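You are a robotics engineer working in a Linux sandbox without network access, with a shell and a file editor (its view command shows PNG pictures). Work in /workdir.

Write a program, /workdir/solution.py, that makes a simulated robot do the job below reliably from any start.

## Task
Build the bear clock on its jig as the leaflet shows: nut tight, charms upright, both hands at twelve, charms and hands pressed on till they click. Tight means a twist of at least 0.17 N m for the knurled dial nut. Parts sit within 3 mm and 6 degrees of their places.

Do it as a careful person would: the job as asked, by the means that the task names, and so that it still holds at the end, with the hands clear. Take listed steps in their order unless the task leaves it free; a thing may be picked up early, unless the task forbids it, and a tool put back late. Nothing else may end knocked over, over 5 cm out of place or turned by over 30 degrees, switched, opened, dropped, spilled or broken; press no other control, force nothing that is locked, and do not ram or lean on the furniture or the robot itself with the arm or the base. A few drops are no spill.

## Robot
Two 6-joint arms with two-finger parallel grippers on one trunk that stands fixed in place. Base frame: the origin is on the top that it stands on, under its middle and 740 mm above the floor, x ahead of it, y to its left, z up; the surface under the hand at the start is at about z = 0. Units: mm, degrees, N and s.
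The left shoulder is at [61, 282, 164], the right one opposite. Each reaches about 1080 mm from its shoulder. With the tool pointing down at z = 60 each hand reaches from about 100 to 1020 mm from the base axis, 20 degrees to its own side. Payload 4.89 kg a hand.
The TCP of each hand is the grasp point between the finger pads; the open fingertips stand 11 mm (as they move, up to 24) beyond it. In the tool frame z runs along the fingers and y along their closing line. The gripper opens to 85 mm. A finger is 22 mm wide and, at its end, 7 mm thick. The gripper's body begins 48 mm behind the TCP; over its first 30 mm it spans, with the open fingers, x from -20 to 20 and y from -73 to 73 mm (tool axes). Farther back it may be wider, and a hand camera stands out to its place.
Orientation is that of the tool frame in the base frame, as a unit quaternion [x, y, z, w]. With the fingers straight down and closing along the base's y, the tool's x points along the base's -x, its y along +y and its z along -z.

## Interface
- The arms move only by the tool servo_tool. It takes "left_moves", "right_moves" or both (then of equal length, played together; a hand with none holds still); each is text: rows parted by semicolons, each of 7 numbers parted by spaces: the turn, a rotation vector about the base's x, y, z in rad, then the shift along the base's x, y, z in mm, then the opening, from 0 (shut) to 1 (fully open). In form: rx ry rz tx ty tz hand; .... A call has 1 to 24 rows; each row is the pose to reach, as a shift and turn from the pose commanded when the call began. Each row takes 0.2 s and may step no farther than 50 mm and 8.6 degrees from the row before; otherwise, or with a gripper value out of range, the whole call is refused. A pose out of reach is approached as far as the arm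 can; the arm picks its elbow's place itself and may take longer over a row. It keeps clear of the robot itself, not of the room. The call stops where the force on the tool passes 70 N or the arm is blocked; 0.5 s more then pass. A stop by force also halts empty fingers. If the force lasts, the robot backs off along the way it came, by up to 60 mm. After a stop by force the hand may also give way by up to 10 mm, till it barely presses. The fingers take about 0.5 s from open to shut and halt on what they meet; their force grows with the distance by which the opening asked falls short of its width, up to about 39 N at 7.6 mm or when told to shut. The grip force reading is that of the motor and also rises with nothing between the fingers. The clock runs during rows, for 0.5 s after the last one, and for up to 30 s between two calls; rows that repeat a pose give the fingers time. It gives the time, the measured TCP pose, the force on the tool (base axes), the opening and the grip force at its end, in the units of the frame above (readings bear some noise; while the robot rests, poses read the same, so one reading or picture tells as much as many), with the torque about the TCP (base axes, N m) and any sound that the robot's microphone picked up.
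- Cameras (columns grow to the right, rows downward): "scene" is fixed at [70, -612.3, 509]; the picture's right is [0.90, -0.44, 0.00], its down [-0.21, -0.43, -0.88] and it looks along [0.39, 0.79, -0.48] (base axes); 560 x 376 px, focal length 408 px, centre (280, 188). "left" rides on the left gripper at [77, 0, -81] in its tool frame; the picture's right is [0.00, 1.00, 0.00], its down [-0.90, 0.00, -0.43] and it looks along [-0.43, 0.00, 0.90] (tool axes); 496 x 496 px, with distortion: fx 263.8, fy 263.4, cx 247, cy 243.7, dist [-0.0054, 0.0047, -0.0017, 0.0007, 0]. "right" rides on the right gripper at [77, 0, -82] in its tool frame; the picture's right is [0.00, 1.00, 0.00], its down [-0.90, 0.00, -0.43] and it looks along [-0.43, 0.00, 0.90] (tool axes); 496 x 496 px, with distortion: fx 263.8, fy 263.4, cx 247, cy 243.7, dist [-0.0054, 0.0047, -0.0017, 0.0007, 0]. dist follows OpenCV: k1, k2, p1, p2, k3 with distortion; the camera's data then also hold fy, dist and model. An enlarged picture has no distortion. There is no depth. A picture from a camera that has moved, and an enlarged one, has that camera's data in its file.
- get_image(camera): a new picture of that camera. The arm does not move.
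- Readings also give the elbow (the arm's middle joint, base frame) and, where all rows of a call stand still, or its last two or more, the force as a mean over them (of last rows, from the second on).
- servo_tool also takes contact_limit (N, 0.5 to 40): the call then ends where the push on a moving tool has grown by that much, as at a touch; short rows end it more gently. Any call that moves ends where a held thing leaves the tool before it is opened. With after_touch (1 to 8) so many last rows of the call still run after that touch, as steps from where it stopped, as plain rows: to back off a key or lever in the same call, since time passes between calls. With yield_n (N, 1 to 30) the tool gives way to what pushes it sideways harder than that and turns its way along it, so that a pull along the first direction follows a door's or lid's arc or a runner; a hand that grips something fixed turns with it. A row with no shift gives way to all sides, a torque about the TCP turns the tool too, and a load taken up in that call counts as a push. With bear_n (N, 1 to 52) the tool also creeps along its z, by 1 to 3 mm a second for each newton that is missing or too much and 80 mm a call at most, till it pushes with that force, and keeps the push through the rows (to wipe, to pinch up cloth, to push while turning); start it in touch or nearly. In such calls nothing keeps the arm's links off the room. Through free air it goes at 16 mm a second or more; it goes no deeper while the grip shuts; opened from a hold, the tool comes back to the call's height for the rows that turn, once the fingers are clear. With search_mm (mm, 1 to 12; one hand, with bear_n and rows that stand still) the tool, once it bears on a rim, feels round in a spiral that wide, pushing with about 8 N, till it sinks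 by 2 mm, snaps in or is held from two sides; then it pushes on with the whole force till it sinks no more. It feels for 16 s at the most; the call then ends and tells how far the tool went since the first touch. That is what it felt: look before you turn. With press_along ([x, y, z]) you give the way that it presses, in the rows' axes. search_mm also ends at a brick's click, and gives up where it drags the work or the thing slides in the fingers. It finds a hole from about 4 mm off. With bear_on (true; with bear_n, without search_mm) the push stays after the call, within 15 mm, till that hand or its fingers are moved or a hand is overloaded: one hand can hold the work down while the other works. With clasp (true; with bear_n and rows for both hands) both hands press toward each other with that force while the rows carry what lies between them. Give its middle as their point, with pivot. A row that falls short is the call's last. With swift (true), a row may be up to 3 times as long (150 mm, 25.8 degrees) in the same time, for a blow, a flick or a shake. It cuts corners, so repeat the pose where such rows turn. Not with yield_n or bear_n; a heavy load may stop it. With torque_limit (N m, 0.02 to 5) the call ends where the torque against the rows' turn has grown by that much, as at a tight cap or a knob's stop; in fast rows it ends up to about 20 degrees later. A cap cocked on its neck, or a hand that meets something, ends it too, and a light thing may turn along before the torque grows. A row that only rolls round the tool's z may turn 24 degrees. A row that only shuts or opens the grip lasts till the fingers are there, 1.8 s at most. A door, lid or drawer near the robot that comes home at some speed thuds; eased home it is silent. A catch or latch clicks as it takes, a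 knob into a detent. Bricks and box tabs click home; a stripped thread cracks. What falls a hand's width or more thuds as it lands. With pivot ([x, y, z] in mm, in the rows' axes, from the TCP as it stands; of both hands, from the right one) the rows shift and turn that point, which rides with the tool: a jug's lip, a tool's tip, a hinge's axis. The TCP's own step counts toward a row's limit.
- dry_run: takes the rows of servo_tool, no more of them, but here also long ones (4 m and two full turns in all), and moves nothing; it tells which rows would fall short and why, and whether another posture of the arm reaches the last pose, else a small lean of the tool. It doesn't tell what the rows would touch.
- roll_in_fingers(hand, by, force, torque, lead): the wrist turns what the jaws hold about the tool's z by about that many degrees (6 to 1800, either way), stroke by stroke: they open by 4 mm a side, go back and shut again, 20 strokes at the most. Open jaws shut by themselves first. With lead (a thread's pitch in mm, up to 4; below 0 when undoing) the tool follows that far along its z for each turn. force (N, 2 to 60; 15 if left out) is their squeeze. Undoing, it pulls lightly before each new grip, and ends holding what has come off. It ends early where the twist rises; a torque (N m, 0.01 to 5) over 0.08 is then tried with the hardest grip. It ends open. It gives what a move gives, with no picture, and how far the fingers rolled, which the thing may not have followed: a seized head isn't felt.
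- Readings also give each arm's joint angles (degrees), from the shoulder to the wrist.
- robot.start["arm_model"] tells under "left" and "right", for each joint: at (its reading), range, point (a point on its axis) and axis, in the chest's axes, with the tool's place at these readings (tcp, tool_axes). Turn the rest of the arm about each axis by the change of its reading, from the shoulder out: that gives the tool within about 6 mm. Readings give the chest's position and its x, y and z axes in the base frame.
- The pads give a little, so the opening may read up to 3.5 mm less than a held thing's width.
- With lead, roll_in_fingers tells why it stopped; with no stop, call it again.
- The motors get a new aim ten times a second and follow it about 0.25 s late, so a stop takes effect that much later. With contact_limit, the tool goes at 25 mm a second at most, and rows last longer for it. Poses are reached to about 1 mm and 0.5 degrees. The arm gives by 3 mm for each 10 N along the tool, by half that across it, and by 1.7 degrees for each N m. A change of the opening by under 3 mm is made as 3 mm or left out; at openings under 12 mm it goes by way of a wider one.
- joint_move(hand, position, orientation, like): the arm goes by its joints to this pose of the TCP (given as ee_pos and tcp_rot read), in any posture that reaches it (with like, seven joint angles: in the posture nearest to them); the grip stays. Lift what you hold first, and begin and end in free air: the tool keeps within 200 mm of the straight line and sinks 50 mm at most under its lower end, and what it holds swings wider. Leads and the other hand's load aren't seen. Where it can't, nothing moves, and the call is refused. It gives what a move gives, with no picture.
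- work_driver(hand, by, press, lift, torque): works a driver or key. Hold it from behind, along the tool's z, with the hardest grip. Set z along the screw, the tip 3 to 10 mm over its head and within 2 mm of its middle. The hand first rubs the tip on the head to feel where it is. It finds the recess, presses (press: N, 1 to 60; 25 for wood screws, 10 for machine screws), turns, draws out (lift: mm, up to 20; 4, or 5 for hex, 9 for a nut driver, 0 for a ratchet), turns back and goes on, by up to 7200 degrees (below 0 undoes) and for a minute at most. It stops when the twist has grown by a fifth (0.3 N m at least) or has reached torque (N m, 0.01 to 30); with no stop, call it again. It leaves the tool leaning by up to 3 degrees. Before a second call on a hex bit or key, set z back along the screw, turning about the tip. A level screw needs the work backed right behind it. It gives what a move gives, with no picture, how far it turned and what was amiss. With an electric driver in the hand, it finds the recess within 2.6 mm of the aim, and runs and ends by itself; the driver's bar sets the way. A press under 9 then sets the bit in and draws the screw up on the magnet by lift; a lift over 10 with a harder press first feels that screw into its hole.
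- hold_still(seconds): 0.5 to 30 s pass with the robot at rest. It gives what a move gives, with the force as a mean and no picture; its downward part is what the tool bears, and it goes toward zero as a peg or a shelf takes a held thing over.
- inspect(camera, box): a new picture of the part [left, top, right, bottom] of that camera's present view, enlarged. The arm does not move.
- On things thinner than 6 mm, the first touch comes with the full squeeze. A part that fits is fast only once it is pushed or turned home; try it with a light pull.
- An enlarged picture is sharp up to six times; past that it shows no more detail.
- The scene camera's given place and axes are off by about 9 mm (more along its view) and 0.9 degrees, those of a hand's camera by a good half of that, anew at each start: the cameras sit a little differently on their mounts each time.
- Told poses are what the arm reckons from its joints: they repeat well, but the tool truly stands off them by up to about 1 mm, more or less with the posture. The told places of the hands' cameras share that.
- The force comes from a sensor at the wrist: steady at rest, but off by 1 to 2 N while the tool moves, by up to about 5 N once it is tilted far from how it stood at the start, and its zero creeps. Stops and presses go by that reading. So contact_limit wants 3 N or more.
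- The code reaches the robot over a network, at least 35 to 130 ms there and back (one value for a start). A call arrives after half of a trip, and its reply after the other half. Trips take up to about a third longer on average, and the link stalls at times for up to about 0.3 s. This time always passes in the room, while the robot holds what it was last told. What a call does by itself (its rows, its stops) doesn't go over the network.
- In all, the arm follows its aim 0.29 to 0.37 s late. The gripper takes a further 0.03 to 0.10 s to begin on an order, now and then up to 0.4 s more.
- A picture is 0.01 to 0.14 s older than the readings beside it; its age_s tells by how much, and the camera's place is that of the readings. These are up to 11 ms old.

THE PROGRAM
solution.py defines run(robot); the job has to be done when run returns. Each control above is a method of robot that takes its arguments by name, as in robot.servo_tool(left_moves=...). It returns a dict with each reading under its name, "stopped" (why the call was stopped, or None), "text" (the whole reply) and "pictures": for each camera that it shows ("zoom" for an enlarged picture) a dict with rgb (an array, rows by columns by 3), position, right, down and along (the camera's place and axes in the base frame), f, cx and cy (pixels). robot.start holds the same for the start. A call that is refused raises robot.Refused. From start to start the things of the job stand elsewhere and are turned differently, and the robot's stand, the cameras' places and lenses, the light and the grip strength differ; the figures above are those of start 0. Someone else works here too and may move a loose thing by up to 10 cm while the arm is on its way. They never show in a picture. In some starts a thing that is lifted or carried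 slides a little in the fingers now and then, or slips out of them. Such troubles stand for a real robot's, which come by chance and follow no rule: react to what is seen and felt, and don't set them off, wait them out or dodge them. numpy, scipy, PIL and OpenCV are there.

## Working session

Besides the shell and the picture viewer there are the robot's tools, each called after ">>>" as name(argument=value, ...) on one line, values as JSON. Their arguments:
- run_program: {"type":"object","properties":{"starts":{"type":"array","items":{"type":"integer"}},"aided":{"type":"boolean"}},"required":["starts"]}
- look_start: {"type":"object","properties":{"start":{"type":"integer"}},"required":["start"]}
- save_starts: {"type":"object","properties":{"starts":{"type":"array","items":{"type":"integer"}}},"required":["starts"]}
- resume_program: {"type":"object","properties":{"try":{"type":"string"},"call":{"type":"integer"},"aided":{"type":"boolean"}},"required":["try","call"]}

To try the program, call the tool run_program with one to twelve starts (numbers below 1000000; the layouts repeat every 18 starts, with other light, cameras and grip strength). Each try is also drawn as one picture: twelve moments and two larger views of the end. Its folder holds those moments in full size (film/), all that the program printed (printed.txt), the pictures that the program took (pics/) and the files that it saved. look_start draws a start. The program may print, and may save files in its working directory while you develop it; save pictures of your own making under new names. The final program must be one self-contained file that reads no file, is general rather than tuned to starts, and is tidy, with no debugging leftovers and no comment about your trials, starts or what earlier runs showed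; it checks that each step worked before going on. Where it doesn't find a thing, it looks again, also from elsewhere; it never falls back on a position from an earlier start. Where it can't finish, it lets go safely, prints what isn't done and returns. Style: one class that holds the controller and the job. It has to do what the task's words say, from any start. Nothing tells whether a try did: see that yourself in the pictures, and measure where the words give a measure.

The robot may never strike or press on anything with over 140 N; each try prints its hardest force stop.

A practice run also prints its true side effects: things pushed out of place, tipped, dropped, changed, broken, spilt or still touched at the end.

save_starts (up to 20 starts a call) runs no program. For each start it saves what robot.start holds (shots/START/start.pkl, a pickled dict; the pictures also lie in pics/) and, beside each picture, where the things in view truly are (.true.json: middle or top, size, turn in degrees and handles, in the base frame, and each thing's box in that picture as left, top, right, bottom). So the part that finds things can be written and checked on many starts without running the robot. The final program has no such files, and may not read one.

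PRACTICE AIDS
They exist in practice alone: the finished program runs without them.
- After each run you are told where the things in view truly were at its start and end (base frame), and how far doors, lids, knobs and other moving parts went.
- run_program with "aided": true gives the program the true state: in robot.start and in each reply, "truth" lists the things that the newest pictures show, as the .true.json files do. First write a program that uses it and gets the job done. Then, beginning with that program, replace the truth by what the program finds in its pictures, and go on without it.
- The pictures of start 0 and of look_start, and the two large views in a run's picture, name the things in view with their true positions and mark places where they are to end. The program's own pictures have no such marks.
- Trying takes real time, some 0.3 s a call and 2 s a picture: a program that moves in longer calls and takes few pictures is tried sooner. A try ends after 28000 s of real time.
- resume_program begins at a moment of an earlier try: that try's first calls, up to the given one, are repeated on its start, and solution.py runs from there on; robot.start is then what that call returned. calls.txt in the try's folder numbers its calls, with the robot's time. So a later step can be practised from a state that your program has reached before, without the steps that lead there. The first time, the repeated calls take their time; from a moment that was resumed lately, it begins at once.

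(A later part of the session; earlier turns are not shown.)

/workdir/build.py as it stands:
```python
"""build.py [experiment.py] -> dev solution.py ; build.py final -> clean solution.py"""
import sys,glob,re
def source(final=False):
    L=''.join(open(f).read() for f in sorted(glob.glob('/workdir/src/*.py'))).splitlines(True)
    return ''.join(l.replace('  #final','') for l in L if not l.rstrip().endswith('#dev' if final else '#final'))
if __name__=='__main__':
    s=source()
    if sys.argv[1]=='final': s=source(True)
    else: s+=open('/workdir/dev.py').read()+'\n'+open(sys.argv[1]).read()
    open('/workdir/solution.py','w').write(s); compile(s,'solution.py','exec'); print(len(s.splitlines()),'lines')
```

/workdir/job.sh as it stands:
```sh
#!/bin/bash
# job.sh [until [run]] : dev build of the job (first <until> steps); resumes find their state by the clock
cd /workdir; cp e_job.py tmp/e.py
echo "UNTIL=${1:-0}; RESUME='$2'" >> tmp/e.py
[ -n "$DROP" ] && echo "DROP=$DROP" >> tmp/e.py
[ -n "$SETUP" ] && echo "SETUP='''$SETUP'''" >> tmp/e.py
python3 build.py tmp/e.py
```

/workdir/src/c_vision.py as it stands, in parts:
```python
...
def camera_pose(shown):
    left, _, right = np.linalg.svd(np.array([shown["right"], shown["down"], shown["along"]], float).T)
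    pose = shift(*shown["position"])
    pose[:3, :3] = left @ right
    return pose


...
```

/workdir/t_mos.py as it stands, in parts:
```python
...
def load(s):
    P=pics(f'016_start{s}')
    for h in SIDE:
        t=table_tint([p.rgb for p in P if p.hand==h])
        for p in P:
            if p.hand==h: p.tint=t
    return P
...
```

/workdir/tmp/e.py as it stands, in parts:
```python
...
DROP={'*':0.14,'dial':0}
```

>>> run_program(starts=[144,145,146,147,148,149,150,151,152,153,154,155])

```text
start 144: the program ran to its end; ended at 1359 s after 800 calls; force stops 0; side effects: none; picture: runs/056_start144/film.png
truly, at the start (base frame, mm): clock movement middle [503.0, 72.0, 27.0], turned -174.0 degrees; bear dial middle [260.0, 584.0, 65.0], turned -55.0 degrees; knurled dial nut middle [498.0, -43.0, 5.0], turned 157.0 degrees; pegged bear middle [317.0, 94.0, 10.0], turned 116.0 degrees; pegged bear middle [265.0, 8.0, 16.0], turned -95.0 degrees; pegged bear middle [255.0, -47.0, 16.0], turned -107.0 degrees; pegged bear middle [245.0, -102.0, 16.0], turned -94.0 degrees; pegged heart middle [173.0, -59.0, 9.0], turned -31.0 degrees; pegged heart middle [546.0, 238.0, 9.0], turned 2.0 degrees; pegged heart middle [508.0, 159.0, 9.0], turned 92.0 degrees; pegged heart middle [140.0, 166.0, 9.0], turned -167.0 degrees; pegged star middle [274.0, -219.0, 9.0], turned -91.0 degrees; pegged star middle [436.0, 261.0, 9.0], turned 62.0 degrees; pegged star middle [178.0, 59.0, 9.0], turned 38.0 degrees; pegged star middle [324.0, -203.0, 9.0], turned -162.0 degrees; hour hand middle [641.0, -63.0, 5.0], turned -159.0 degrees
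truly, at the end (base frame, mm): clock movement middle [316.0, 260.0, 73.0], turned -89.0 degrees; bear dial middle [308.0, 261.0, 67.0], turned -89.0 degrees; knurled dial nut middle [305.0, 260.0, 76.0], turned 44.0 degrees; pegged bear middle [392.0, 262.0, 73.0], turned -89.0 degrees; pegged bear middle [304.0, 347.0, 73.0], turned -89.0 degrees; pegged bear middle [220.0, 259.0, 73.0], turned -89.0 degrees; pegged bear middle [307.0, 175.0, 73.0], turned -89.0 degrees; pegged heart middle [346.0, 336.0, 73.0], turned -89.0 degrees; pegged heart middle [379.0, 219.0, 73.0], turned -89.0 degrees; pegged heart middle [229.0, 302.0, 73.0], turned -88.0 degrees; pegged heart middle [262.0, 185.0, 73.0], turned -88.0 degrees; pegged star middle [261.0, 333.0, 73.0], turned -161.0 degrees; pegged star middle [349.0, 188.0, 73.0], turned -16.0 degrees; pegged star middle [232.0, 216.0, 73.0], turned -89.0 degrees; pegged star middle [377.0, 306.0, 73.0], turned 55.0 degrees; hour hand middle [326.0, 261.0, 87.0], turned -88.0 degrees
The clock is built.

start 145: the program ran to its end; ended at 1253 s after 728 calls; force stops 0; side effects: none; picture: runs/056_start145/film.png
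truly, at the start (base frame, mm): clock movement middle [576.0, -38.0, 27.0], turned -69.0 degrees; bear dial middle [269.0, 533.0, 65.0], turned -85.0 degrees; knurled dial nut middle [460.0, 188.0, 5.0], turned 64.0 degrees; pegged bear middle [298.0, 128.0, 9.0], turned -156.0 degrees; pegged bear middle [230.0, 13.0, 16.0], turned -85.0 degrees; pegged bear middle [230.0, -43.0, 16.0], turned -97.0 degrees; pegged bear middle [230.0, -99.0, 16.0], turned -84.0 degrees; pegged heart middle [552.0, 273.0, 9.0], turned -31.0 degrees; pegged heart middle [75.0, 112.0, 9.0], turned 131.0 degrees; pegged heart middle [159.0, -27.0, 9.0], turned -61.0 degrees; pegged heart middle [118.0, 27.0, 9.0], turned 173.0 degrees; pegged star middle [292.0, -186.0, 9.0], turned 87.0 degrees; pegged star middle [340.0, -213.0, 9.0], turned 97.0 degrees; pegged star middle [488.0, 270.0, 9.0], turned -9.0 degrees; pegged star middle [427.0, 135.0, 9.0], turned -115.0 degrees; hour hand middle [476.0, 27.0, 5.0], turned 43.0 degrees
truly, at the end (base frame, mm): clock movement middle [316.0, 260.0, 73.0], turned -89.0 degrees; bear dial middle [308.0, 260.0, 67.0], turned -88.0 degrees; knurled dial nut middle [305.0, 260.0, 76.0], turned -37.0 degrees; pegged bear middle [392.0, 262.0, 73.0], turned -87.0 degrees; pegged bear middle [220.0, 257.0, 73.0], turned -89.0 degrees; pegged bear middle [303.0, 346.0, 73.0], turned -88.0 degrees; pegged bear middle [309.0, 174.0, 73.0], turned -88.0 degrees; pegged heart middle [380.0, 219.0, 73.0], turned -87.0 degrees; pegged heart middle [345.0, 335.0, 73.0], turned -85.0 degrees; pegged heart middle [228.0, 300.0, 73.0], turned -88.0 degrees; pegged heart middle [263.0, 184.0, 73.0], turned -87.0 degrees; pegged star middle [260.0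, 334.0, 73.0], turned -17.0 degrees; pegged star middle [378.0, 307.0, 73.0], turned -16.0 degrees; pegged star middle [232.0, 213.0, 73.0], turned -160.0 degrees; pegged star middle [349.0, 186.0, 73.0], turned 127.0 degrees; hour hand middle [326.0, 260.0, 87.0], turned -88.0 degrees
The clock is built.

start 146: the program ran to its end; ended at 1395 s after 793 calls; force stops 0; side effects: none; picture: runs/056_start146/film.png
truly, at the start (base frame, mm): clock movement middle [440.0, 178.0, 27.0], turned 161.0 degrees; bear dial middle [340.0, 636.0, 65.0], turned -106.0 degrees; knurled dial nut middle [529.0, 44.0, 5.0], turned -115.0 degrees; pegged bear middle [284.0, 206.0, 10.0], turned -86.0 degrees; pegged bear middle [230.0, 113.0, 16.0], turned -85.0 degrees; pegged bear middle [230.0, 57.0, 16.0], turned -97.0 degrees; pegged bear middle [251.0, -76.0, 9.0], turned 1.0 degrees; pegged heart middle [262.0, 513.0, 9.0], turned 84.0 degrees; pegged heart middle [452.0, 283.0, 9.0], turned -77.0 degrees; pegged heart middle [541.0, -42.0, 9.0], turned 8.0 degrees; pegged heart middle [526.0, 97.0, 9.0], turned -2.0 degrees; pegged star middle [177.0, 254.0, 9.0], turned -95.0 degrees; pegged star middle [120.0, 118.0, 9.0], turned 90.0 degrees; pegged star middle [459.0, 91.0, 9.0], turned -9.0 degrees; pegged star middle [563.0, 158.0, 9.0], turned 2.0 degrees; hour hand middle [463.0, 29.0, 5.0], turned -69.0 degrees
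truly, at the end (base frame, mm): clock movement middle [316.0, 361.0, 73.0], turned -90.0 degrees; bear dial middle [308.0, 361.0, 67.0], turned -89.0 degrees; knurled dial nut middle [305.0, 361.0, 76.0], turned 146.0 degrees; pegged bear middle [392.0, 363.0, 73.0], turned -88.0 degrees; pegged bear middle [220.0, 359.0, 73.0], turned -89.0 degrees; pegged heart middle [380.0, 319.0, 73.0], turned -89.0 degrees; pegged heart middle [263.0, 285.0, 73.0], turned -87.0 degrees; pegged heart middle [345.0, 436.0, 73.0], turned -90.0 degrees; pegged heart middle [229.0, 402.0, 73.0], turned -88.0 degrees; pegged star middle [351.0, 287.0, 73.0], turned -88.0 degrees; pegged star middle [232.0, 317.0, 73.0], turned -16.0 degrees; pegged star middle [379.0, 404.0, 73.0], turned -161.0 degrees; pegged star middle [262.0, 434.0, 73.0], turned -88.0 degrees; hour hand middle [326.0, 361.0, 87.0], turned -89.0 degrees; minute hand middle [335.0, 362.0, 99.0], turned -88.0 degrees
The clock is built.

start 147: the program ran to its end; ended at 1233 s after 744 calls; force stops 1, the hardest at 70 N; side effects: none; picture: runs/056_start147/film.png
truly, at the start (base frame, mm): clock movement middle [582.0, -278.0, 27.0], turned 148.0 degrees; bear dial middle [496.0, 447.0, 5.0], turned 141.0 degrees; knurled dial nut middle [433.0, -30.0, 5.0], turned -98.0 degrees; pegged bear middle [233.0, -104.0, 16.0], turned -84.0 degrees; pegged bear middle [235.0, -160.0, 16.0], turned -95.0 degrees; pegged bear middle [240.0, -253.0, 10.0], turned -4.0 degrees; pegged heart middle [426.0, 148.0, 8.0], turned 31.0 degrees; pegged heart middle [500.0, 217.0, 9.0], turned -42.0 degrees; pegged heart middle [322.0, -259.0, 9.0], turned -142.0 degrees; pegged star middle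 [469.0, 50.0, 9.0], turned -84.0 degrees; pegged star middle [555.0, -68.0, 9.0], turned -32.0 degrees; pegged star middle [265.0, -6.0, 8.0], turned 36.0 degrees; hour hand middle [490.0, -53.0, 5.0], turned 38.0 degrees; minute hand middle [618.0, -121.0, 6.0], turned -22.0 degrees; leaflet middle [686.0, 180.0, 133.0], turned -90.0 degrees; thumb nut middle [435.0, -380.0, 7.0], turned -90.0 degrees
truly, at the end (base frame, mm): clock movement middle [316.0, 160.0, 73.0], turned -91.0 degrees; bear dial middle [308.0, 160.0, 67.0], turned -90.0 degrees; knurled dial nut middle [305.0, 160.0, 76.0], turned 144.0 degrees; pegged bear middle [307.0, 246.0, 73.0], turned -92.0 degrees; pegged bear middle [392.0, 160.0, 73.0], turned -90.0 degrees; pegged bear middle [305.0, 74.0, 73.0], turned -90.0 degrees; pegged bear middle [220.0, 161.0, 73.0], turned -89.0 degrees; pegged heart middle [348.0, 234.0, 73.0], turned -91.0 degrees; pegged heart middle [378.0, 117.0, 73.0], turned -90.0 degrees; pegged heart middle [260.0, 86.0, 73.0], turned -89.0 degrees; pegged heart middle [230.0, 204.0, 73.0], turned -92.0 degrees; pegged star middle [229.0, 117.0, 73.0], turned 126.0 degrees; pegged star middle [263.0, 234.0, 73.0], turned -163.0 degrees; pegged star middle [380.0, 204.0, 73.0], turned -19.0 degrees; pegged star middle [349.0, 85.0, 73.0], turned -90.0 degrees; hour hand middle [326.0, 160.0, 87.0], turned -90.0 degrees
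The clock is built.

start 148: the program ran to its end; ended at 1406 s after 828 calls; force stops 0; side effects: none; picture: runs/056_start148/film.png
truly, at the start (base frame, mm): clock movement middle [537.0, 124.0, 27.0], turned 107.0 degrees; knurled dial nut middle [424.0, 83.0, 5.0], turned 0.0 degrees; pegged bear middle [77.0, 179.0, 9.0], turned -16.0 degrees; pegged bear middle [133.0, 198.0, 9.0], turned -60.0 degrees; pegged bear middle [230.0, 57.0, 16.0], turned -97.0 degrees; pegged bear middle [108.0, 11.0, 9.0], turned -104.0 degrees; pegged heart middle [316.0, 211.0, 9.0], turned -4.0 degrees; pegged heart middle [234.0, -86.0, 9.0], turned 43.0 degrees; pegged star middle [454.0, 162.0, 9.0], turned -88.0 degrees; pegged star middle [495.0, 247.0, 9.0], turned 132.0 degrees; pegged star middle [175.0, 343.0, 8.0], turned 45.0 degrees; pegged star middle [261.0, 208.0, 10.0], turned -147.0 degrees; hour hand middle [441.0, 41.0, 5.0], turned -80.0 degrees; minute hand middle [444.0, -89.0, 6.0], turned -32.0 degrees; leaflet middle [673.0, 399.0, 133.0], turned -91.0 degrees; thumb nut middle [435.0, -180.0, 7.0], turned -90.0 degrees
truly, at the end (base frame, mm): clock movement middle [317.0, 359.0, 73.0], turned -90.0 degrees; bear dial middle [309.0, 359.0, 67.0], turned -89.0 degrees; knurled dial nut middle [306.0, 359.0, 76.0], turned -108.0 degrees; pegged bear middle [308.0, 273.0, 73.0], turned -90.0 degrees; pegged bear middle [393.0, 360.0, 73.0], turned -90.0 degrees; pegged bear middle [306.0, 445.0, 73.0], turned -90.0 degrees; pegged bear middle [221.0, 358.0, 73.0], turned -90.0 degrees; pegged heart middle [230.0, 401.0, 73.0], turned -89.0 degrees; pegged heart middle [380.0, 317.0, 73.0], turned -88.0 degrees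; pegged heart middle [263.0, 284.0, 73.0], turned -89.0 degrees; pegged heart middle [347.0, 434.0, 73.0], turned -88.0 degrees; pegged star middle [261.0, 432.0, 73.0], turned 127.0 degrees; pegged star middle [380.0, 405.0, 73.0], turned -17.0 degrees; pegged star middle [348.0, 284.0, 73.0], turned 127.0 degrees; pegged star middle [232.0, 317.0, 73.0], turned -17.0 degrees; hour hand middle [327.0, 359.0, 87.0], turned -90.0 degrees
The clock is built.

start 149: the program ran to its end; ended at 1466 s after 858 calls; force stops 0; side effects: none; picture: runs/056_start149/film.png
truly, at the start (base frame, mm): clock movement middle [476.0, 118.0, 27.0], turned 98.0 degrees; bear dial middle [382.0, 505.0, 65.0], turned -89.0 degrees; knurled dial nut middle [399.0, 107.0, 5.0], turned 174.0 degrees; pegged bear middle [141.0, 95.0, 9.0], turned 94.0 degrees; pegged bear middle [89.0, 50.0, 9.0], turned 56.0 degrees; pegged bear middle [180.0, 7.0, 16.0], turned -97.0 degrees; pegged bear middle [101.0, -66.0, 9.0], turned 74.0 degrees; pegged heart middle [274.0, -150.0, 9.0], turned 94.0 degrees; pegged heart middle [381.0, 250.0, 8.0], turned 22.0 degrees; pegged heart middle [406.0, 190.0, 9.0], turned -177.0 degrees; pegged heart middle [374.0, 60.0, 9.0], turned -3.0 degrees; pegged star middle [227.0, 490.0, 9.0], turned 73.0 degrees; pegged star middle [396.0, 369.0, 9.0], turned 11.0 degrees; pegged star middle [74.0, -121.0, 9.0], turned -153.0 degrees; pegged star middle [59.0, 232.0, 9.0], turned -22.0 degrees; hour hand middle [378.0, -22.0, 5.0], turned -81.0 degrees
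truly, at the end (base frame, mm): clock movement middle [266.0, 309.0, 73.0], turned -90.0 degrees; bear dial middle [258.0, 310.0, 67.0], turned -89.0 degrees; knurled dial nut middle [255.0, 310.0, 76.0], turned 70.0 degrees; pegged bear middle [342.0, 310.0, 73.0], turned -89.0 degrees; pegged bear middle [257.0, 224.0, 73.0], turned -88.0 degrees; pegged bear middle [170.0, 309.0, 73.0], turned -89.0 degrees; pegged bear middle [255.0, 396.0, 73.0], turned -89.0 degrees; pegged heart middle [296.0, 384.0, 73.0], turned -90.0 degrees; pegged heart middle [329.0, 267.0, 73.0], turned -90.0 degrees; pegged heart middle [212.0, 235.0, 73.0], turned -89.0 degrees; pegged heart middle [179.0, 352.0, 73.0], turned -90.0 degrees; pegged star middle [297.0, 236.0, 73.0], turned 54.0 degrees; pegged star middle [182.0, 266.0, 73.0], turned -89.0 degrees; pegged star middle [327.0, 354.0, 73.0], turned 55.0 degrees; pegged star middle [210.0, 383.0, 73.0], turned 126.0 degrees; hour hand middle [276.0, 310.0, 87.0], turned -89.0 degrees
The clock is built.

start 150: the program ran to its end; ended at 1304 s after 760 calls; force stops 0; side effects: none; picture: runs/056_start150/film.png
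truly, at the start (base frame, mm): clock movement middle [449.0, 711.0, 27.0], turned -132.0 degrees; bear dial middle [320.0, 1053.0, 65.0], turned -80.0 degrees; knurled dial nut middle [425.0, 622.0, 5.0], turned -57.0 degrees; pegged bear middle [156.0, 676.0, 9.0], turned 30.0 degrees; pegged bear middle [89.0, 581.0, 9.0], turned -19.0 degrees; pegged bear middle [141.0, 509.0, 10.0], turned -149.0 degrees; pegged bear middle [193.0, 404.0, 9.0], turned -73.0 degrees; pegged heart middle [534.0, 485.0, 9.0], turned -2.0 degrees; pegged heart middle [414.0, 525.0, 9.0], turned 158.0 degrees; pegged heart middle [481.0, 439.0, 9.0], turned 150.0 degrees; pegged heart middle [281.0, 337.0, 9.0], turned -79.0 degrees; pegged star middle [432.0, 834.0, 9.0], turned -108.0 degrees; pegged star middle [429.0, 341.0, 9.0], turned -53.0 degrees; pegged star middle [354.0, 561.0, 9.0], turned -65.0 degrees; pegged star middle [368.0, 656.0, 9.0], turned 94.0 degrees; hour hand middle [507.0, 527.0, 5.0], turned -77.0 degrees
truly, at the end (base frame, mm): clock movement middle [267.0, 810.0, 73.0], turned -90.0 degrees; bear dial middle [259.0, 810.0, 67.0], turned -89.0 degrees; knurled dial nut middle [256.0, 810.0, 76.0], turned -170.0 degrees; pegged bear middle [343.0, 811.0, 73.0], turned -89.0 degrees; pegged bear middle [258.0, 724.0, 73.0], turned -89.0 degrees; pegged bear middle [171.0, 809.0, 73.0], turned -89.0 degrees; pegged bear middle [256.0, 896.0, 73.0], turned -89.0 degrees; pegged heart middle [213.0, 735.0, 73.0], turned -86.0 degrees; pegged heart middle [330.0, 768.0, 73.0], turned -89.0 degrees; pegged heart middle [180.0, 852.0, 73.0], turned -90.0 degrees; pegged heart middle [297.0, 885.0, 73.0], turned -88.0 degrees; pegged star middle [298.0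, 735.0, 73.0], turned 126.0 degrees; pegged star middle [330.0, 852.0, 73.0], turned -161.0 degrees; pegged star middle [212.0, 883.0, 73.0], turned -161.0 degrees; pegged star middle [182.0, 768.0, 73.0], turned -17.0 degrees; hour hand middle [277.0, 810.0, 87.0], turned -91.0 degrees
The clock is built.

start 151: the program ran to its end; ended at 1542 s after 918 calls; force stops 0; side effects: none; picture: runs/056_start151/film.png
truly, at the start (base frame, mm): clock movement middle [270.0, 241.0, 27.0], turned -91.0 degrees; bear dial middle [149.0, 1027.0, 65.0], turned -65.0 degrees; knurled dial nut middle [411.0, 532.0, 5.0], turned 64.0 degrees; pegged bear middle [83.0, 670.0, 9.0], turned -35.0 degrees; pegged bear middle [180.0, 463.0, 16.0], turned -85.0 degrees; pegged bear middle [180.0, 407.0, 16.0], turned -97.0 degrees; pegged bear middle [180.0, 351.0, 16.0], turned -84.0 degrees; pegged heart middle [169.0, 275.0, 9.0], turned 20.0 degrees; pegged heart middle [487.0, 475.0, 9.0], turned -86.0 degrees; pegged star middle [459.0, 426.0, 8.0], turned -27.0 degrees; pegged star middle [351.0, 545.0, 9.0], turned -159.0 degrees; pegged star middle [438.0, 679.0, 9.0], turned 80.0 degrees; pegged star middle [433.0, 622.0, 9.0], turned -102.0 degrees; hour hand middle [470.0, 417.0, 5.0], turned -48.0 degrees; minute hand middle [499.0, 330.0, 6.0], turned 132.0 degrees; leaflet middle [649.0, -160.0, 133.0], turned -90.0 degrees
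truly, at the end (base frame, mm): bear dial middle [257.0, 711.0, 67.0], turned -88.0 degrees; knurled dial nut middle [254.0, 710.0, 76.0], turned -47.0 degrees; pegged bear middle [342.0, 713.0, 73.0], turned -88.0 degrees; pegged bear middle [258.0, 625.0, 73.0], turned -88.0 degrees; pegged bear middle [170.0, 708.0, 73.0], turned -88.0 degrees; pegged bear middle [253.0, 796.0, 73.0], turned -88.0 degrees; pegged heart middle [329.0, 670.0, 73.0], turned -88.0 degrees; pegged heart middle [294.0, 786.0, 73.0], turned -89.0 degrees; pegged heart middle [178.0, 751.0, 73.0], turned -89.0 degrees; pegged heart middle [213.0, 635.0, 73.0], turned -87.0 degrees; pegged star middle [328.0, 754.0, 73.0], turned -160.0 degrees; pegged star middle [298.0, 638.0, 73.0], turned 56.0 degrees; pegged star middle [182.0, 667.0, 73.0], turned -17.0 degrees; pegged star middle [208.0, 783.0, 73.0], turned 129.0 degrees; hour hand middle [275.0, 711.0, 87.0], turned -87.0 degrees; minute hand middle [285.0, 712.0, 99.0], turned -88.0 degrees
The clock is built.

start 152: the program ran to its end; ended at 1347 s after 776 calls; force stops 0; side effects: none; picture: runs/056_start152/film.png
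truly, at the start (base frame, mm): clock movement middle [450.0, 169.0, 27.0], turned -87.0 degrees; bear dial middle [277.0, 615.0, 46.0], turned -83.0 degrees; knurled dial nut middle [476.0, 82.0, 5.0], turned -106.0 degrees; pegged bear middle [170.0, 197.0, 9.0], turned -14.0 degrees; pegged bear middle [153.0, -24.0, 9.0], turned -13.0 degrees; pegged heart middle [302.0, 237.0, 8.0], turned 37.0 degrees; pegged heart middle [435.0, 329.0, 9.0], turned 2.0 degrees; pegged heart middle [86.0, -42.0, 9.0], turned -85.0 degrees; pegged heart middle [421.0, 78.0, 9.0], turned -19.0 degrees; pegged star middle [540.0, 139.0, 9.0], turned 94.0 degrees; pegged star middle [537.0, 33.0, 9.0], turned 122.0 degrees; pegged star middle [500.0, 312.0, 9.0], turned -151.0 degrees; pegged star middle [359.0, 217.0, 9.0], turned 47.0 degrees; hour hand middle [451.0, 23.0, 5.0], turned -79.0 degrees; minute hand middle [392.0, -71.0, 6.0], turned -66.0 degrees; thumb nut middle [435.0, -180.0, 7.0], turned -90.0 degrees
truly, at the end (base frame, mm): clock movement middle [316.0, 359.0, 73.0], turned -90.0 degrees; bear dial middle [309.0, 359.0, 67.0], turned -89.0 degrees; knurled dial nut middle [305.0, 359.0, 76.0], turned 153.0 degrees; pegged bear middle [221.0, 358.0, 73.0], turned -89.0 degrees; pegged bear middle [393.0, 361.0, 73.0], turned -88.0 degrees; pegged bear middle [308.0, 273.0, 73.0], turned -90.0 degrees; pegged bear middle [305.0, 445.0, 73.0], turned -89.0 degrees; pegged heart middle [380.0, 318.0, 73.0], turned -90.0 degrees; pegged heart middle [263.0, 284.0, 73.0], turned -89.0 degrees; pegged heart middle [347.0, 434.0, 73.0], turned -88.0 degrees; pegged heart middle [230.0, 401.0, 73.0], turned -91.0 degrees; pegged star middle [262.0, 434.0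, 73.0], turned -16.0 degrees; pegged star middle [378.0, 404.0, 73.0], turned 54.0 degrees; pegged star middle [230.0, 316.0, 73.0], turned 56.0 degrees; pegged star middle [349.0, 286.0, 73.0], turned 55.0 degrees; hour hand middle [326.0, 360.0, 87.0], turned -89.0 degrees
The clock is built.

start 153: the program ran to its end; ended at 1376 s after 816 calls; force stops 0; side effects: none; picture: runs/056_start153/film.png
truly, at the start (base frame, mm): clock movement middle [508.0, 372.0, 27.0], turned -9.0 degrees; bear dial middle [246.0, 606.0, 65.0], turned -78.0 degrees; knurled dial nut middle [409.0, 151.0, 5.0], turned 164.0 degrees; pegged bear middle [230.0, 169.0, 16.0], turned -90.0 degrees; pegged bear middle [97.0, 165.0, 9.0], turned 77.0 degrees; pegged bear middle [147.0, 101.0, 9.0], turned 3.0 degrees; pegged bear middle [89.0, -8.0, 9.0], turned -20.0 degrees; pegged heart middle [601.0, 102.0, 9.0], turned 177.0 degrees; pegged heart middle [272.0, -99.0, 9.0], turned 83.0 degrees; pegged heart middle [509.0, 243.0, 9.0], turned -32.0 degrees; pegged heart middle [512.0, 164.0, 9.0], turned -174.0 degrees; pegged star middle [132.0, -103.0, 9.0], turned -58.0 degrees; pegged star middle [454.0, 281.0, 9.0], turned 132.0 degrees; pegged star middle [506.0, 76.0, 9.0], turned -147.0 degrees; pegged star middle [151.0, 195.0, 9.0], turned -120.0 degrees; hour hand middle [432.0, 92.0, 5.0], turned 57.0 degrees
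truly, at the end (base frame, mm): clock movement middle [316.0, 361.0, 73.0], turned -90.0 degrees; bear dial middle [308.0, 361.0, 67.0], turned -89.0 degrees; knurled dial nut middle [305.0, 361.0, 76.0], turned 65.0 degrees; pegged bear middle [308.0, 275.0, 73.0], turned -89.0 degrees; pegged bear middle [392.0, 363.0, 73.0], turned -90.0 degrees; pegged bear middle [220.0, 359.0, 73.0], turned -89.0 degrees; pegged bear middle [304.0, 447.0, 73.0], turned -90.0 degrees; pegged heart middle [228.0, 402.0, 73.0], turned -88.0 degrees; pegged heart middle [345.0, 436.0, 73.0], turned -90.0 degrees; pegged heart middle [263.0, 285.0, 73.0], turned -89.0 degrees; pegged heart middle [379.0, 319.0, 73.0], turned -89.0 degrees; pegged star middle [379.0, 404.0, 73.0], turned -161.0 degrees; pegged star middle [350.0, 289.0, 73.0], turned -17.0 degrees; pegged star middle [259.0, 433.0, 73.0], turned 127.0 degrees; pegged star middle [230.0, 315.0, 73.0], turned 126.0 degrees; hour hand middle [326.0, 361.0, 87.0], turned -88.0 degrees
The clock is built.

start 154: the program ran to its end; ended at 1341 s after 771 calls; force stops 0; side effects: none; picture: runs/056_start154/film.png
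truly, at the start (base frame, mm): clock movement middle [557.0, 55.0, 27.0], turned -30.0 degrees; bear dial middle [349.0, 692.0, 65.0], turned -119.0 degrees; knurled dial nut middle [424.0, 152.0, 5.0], turned -75.0 degrees; pegged bear middle [258.0, 215.0, 9.0], turned 94.0 degrees; pegged bear middle [230.0, 57.0, 16.0], turned -97.0 degrees; pegged bear middle [207.0, -94.0, 9.0], turned 156.0 degrees; pegged heart middle [425.0, 351.0, 9.0], turned -161.0 degrees; pegged heart middle [204.0, 231.0, 9.0], turned -51.0 degrees; pegged heart middle [359.0, 226.0, 9.0], turned 138.0 degrees; pegged star middle [490.0, 289.0, 9.0], turned 161.0 degrees; pegged star middle [154.0, 90.0, 9.0], turned 12.0 degrees; pegged star middle [491.0, 219.0, 9.0], turned 148.0 degrees; pegged star middle [475.0, 110.0, 9.0], turned 33.0 degrees; hour hand middle [440.0, 19.0, 5.0], turned 68.0 degrees; minute hand middle [419.0, -125.0, 6.0], turned 67.0 degrees; leaflet middle [671.0, 450.0, 133.0], turned -84.0 degrees
truly, at the end (base frame, mm): bear dial middle [308.0, 360.0, 67.0], turned -89.0 degrees; knurled dial nut middle [305.0, 360.0, 76.0], turned -178.0 degrees; pegged bear middle [393.0, 361.0, 73.0], turned -90.0 degrees; pegged bear middle [308.0, 274.0, 73.0], turned -90.0 degrees; pegged bear middle [305.0, 446.0, 73.0], turned -90.0 degrees; pegged bear middle [221.0, 359.0, 73.0], turned -89.0 degrees; pegged heart middle [380.0, 318.0, 73.0], turned -88.0 degrees; pegged heart middle [230.0, 402.0, 73.0], turned -89.0 degrees; pegged heart middle [263.0, 285.0, 73.0], turned -90.0 degrees; pegged heart middle [347.0, 435.0, 73.0], turned -88.0 degrees; pegged star middle [348.0, 287.0, 73.0], turned 55.0 degrees; pegged star middle [381.0, 404.0,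 73.0], turned -90.0 degrees; pegged star middle [230.0, 317.0, 73.0], turned 55.0 degrees; pegged star middle [263.0, 434.0, 73.0], turned -90.0 degrees; hour hand middle [326.0, 360.0, 87.0], turned -89.0 degrees; minute hand middle [336.0, 359.0, 99.0], turned -92.0 degrees
The clock is built.

start 155: the program ran to its end; ended at 1324 s after 771 calls; force stops 0; side effects: none; picture: runs/056_start155/film.png
truly, at the start (base frame, mm): clock movement middle [517.0, 313.0, 27.0], turned -115.0 degrees; bear dial middle [391.0, 641.0, 65.0], turned -101.0 degrees; knurled dial nut middle [477.0, 93.0, 5.0], turned 119.0 degrees; pegged bear middle [310.0, 233.0, 10.0], turned -32.0 degrees; pegged bear middle [228.0, 171.0, 16.0], turned 35.0 degrees; pegged bear middle [118.0, 89.0, 9.0], turned -87.0 degrees; pegged bear middle [44.0, 109.0, 9.0], turned 124.0 degrees; pegged heart middle [474.0, 143.0, 9.0], turned -100.0 degrees; pegged heart middle [83.0, 212.0, 9.0], turned -51.0 degrees; pegged heart middle [527.0, 45.0, 9.0], turned -1.0 degrees; pegged heart middle [285.0, 114.0, 16.0], turned 163.0 degrees; pegged star middle [433.0, 342.0, 9.0], turned 38.0 degrees; pegged star middle [418.0, 172.0, 9.0], turned 128.0 degrees; pegged star middle [174.0, -95.0, 9.0], turned 93.0 degrees; pegged star middle [405.0, 97.0, 9.0], turned 107.0 degrees; hour hand middle [462.0, 17.0, 5.0], turned -78.0 degrees
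truly, at the end (base frame, mm): clock movement middle [316.0, 360.0, 73.0], turned -89.0 degrees; bear dial middle [308.0, 360.0, 67.0], turned -89.0 degrees; knurled dial nut middle [305.0, 360.0, 76.0], turned 8.0 degrees; pegged bear middle [392.0, 362.0, 73.0], turned -87.0 degrees; pegged bear middle [304.0, 446.0, 73.0], turned -89.0 degrees; pegged bear middle [309.0, 274.0, 73.0], turned -89.0 degrees; pegged bear middle [221.0, 358.0, 73.0], turned -88.0 degrees; pegged heart middle [263.0, 285.0, 73.0], turned -88.0 degrees; pegged heart middle [229.0, 401.0, 73.0], turned -88.0 degrees; pegged heart middle [346.0, 436.0, 73.0], turned -87.0 degrees; pegged heart middle [380.0, 319.0, 73.0], turned -89.0 degrees; pegged star middle [352.0, 287.0, 73.0], turned -89.0 degrees; pegged star middle [232.0, 317.0, 73.0], turned -17.0 degrees; pegged star middle [379.0, 407.0, 73.0], turned -16.0 degrees; pegged star middle [261.0, 435.0, 73.0], turned -16.0 degrees; hour hand middle [326.0, 360.0, 87.0], turned -89.0 degrees
The clock is built.
```

```bash
cd /workdir; ls runs/056_start147 runs/056_start147/film; ls runs/056_start147/pics | wc -l; ls runs/056_start147/pics | tail -4; head -3 runs/056_start147/calls.txt; grep -v "servo_tool$\|inspect$\|hold_still$\|dry_run$" runs/056_start147/calls.txt | head -20; cmp solution.py runs/056_start147/solution.py && echo same
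```

```text
runs/056_start147:
calls.txt
film
film.png
pics
printed.txt
solution.py

runs/056_start147/film:
00_0s.png
01_39s.png
02_85s.png
03_108s.png
04_152s.png
05_223s.png
06_346s.png
07_569s.png
08_782s.png
09_922s.png
10_1078s.png
11_1233s.png
354
796_zoom.json
796_zoom.png
797_zoom.json
797_zoom.png
1 5.2 s servo_tool
2 6.5 s servo_tool
3 8.9 s servo_tool
186 345.6 s roll_in_fingers
193 403.6 s roll_in_fingers
199 460.9 s roll_in_fingers
206 480.4 s roll_in_fingers
same
```

View /workdir/runs/056_start147/film.png

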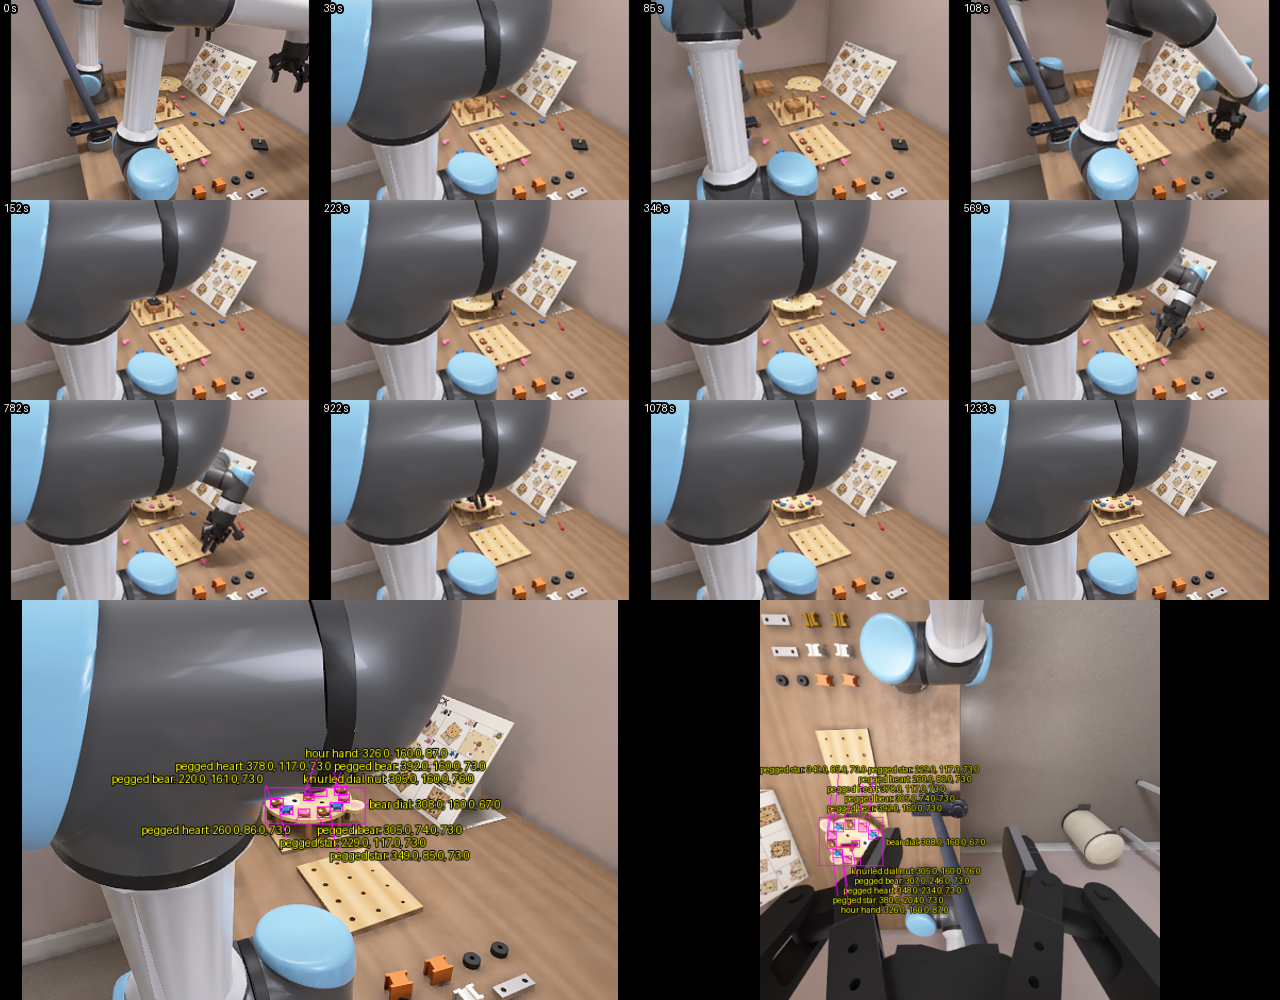

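```bash
cd /workdir; cat > t_end.py <<'E'
"t_end.py RUNNO : sheet of the last wide picture of each try, turned so that +x is up"
import sys,glob,cv2,json,numpy as np,os
T=[]
for d in sorted(glob.glob('runs/%s_*'%sys.argv[1])):
    P=sorted(glob.glob(d+'/pics/*_zoom.png'),key=lambda p:int(os.path.basename(p).split('_')[0]))
    im=cv2.imread(P[-2]); j=json.load(open(P[-2][:-4]+'.json'))
    pos,r,dn,al=[np.array(j[k],float) for k in('position','right','down','along')]
    c=pos+((j['f']*al+(im.shape[1]/2-j['cx'])*r+(im.shape[0]/2-j['cy'])*dn))*((85-pos[2])/(j['f']*al+(im.shape[1]/2-j['cx'])*r+(im.shape[0]/2-j['cy'])*dn)[2])
    u,v=np.meshgrid(np.arange(380),np.arange(380)); W=np.stack([c[0]+(190-v)*.68,c[1]+(190-u)*.68,u*0+85.],-1)-pos
    o=cv2.remap(im,(W@r/(W@al)*j['f']+j['cx']).astype('f4'),(W@dn/(W@al)*j['f']+j['cy']).astype('f4'),cv2.INTER_LINEAR)
    cv2.putText(o,d[-3:],(5,22),0,.7,(0,255,255),2); T.append(o)
while len(T)%4: T.append(T[0]*0)
cv2.imwrite('tmp/end.png',np.vstack([np.hstack(T[i:i+4]) for i in range(0,len(T),4)]))
E
python3 t_end.py 056
```

```text
(no output)
```

View /workdir/tmp/end.png

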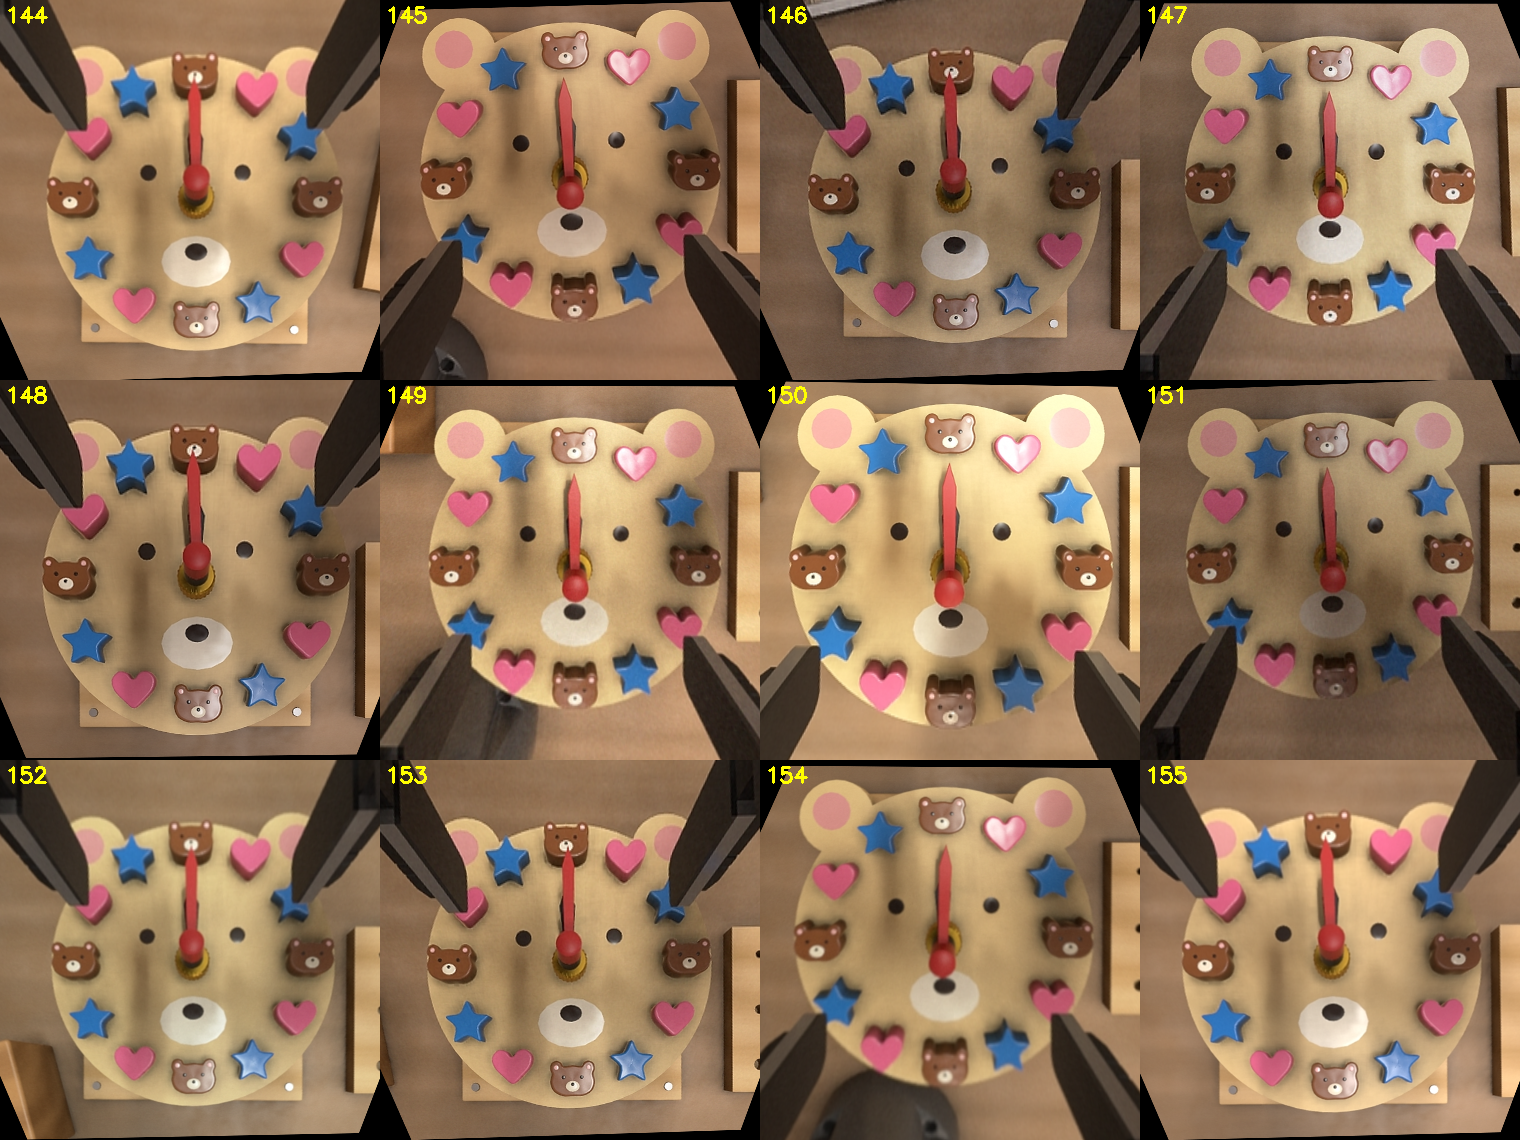

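```bash
cd /workdir
./job.sh; grep -c "TEST DROP" solution.py; grep -n "^DROP\|DROP *=" solution.py | head
```

```text
2190 lines
1
2189:SETUP=''; DROP=None; RESUME=None; UNTIL=0; FLIP=0
```

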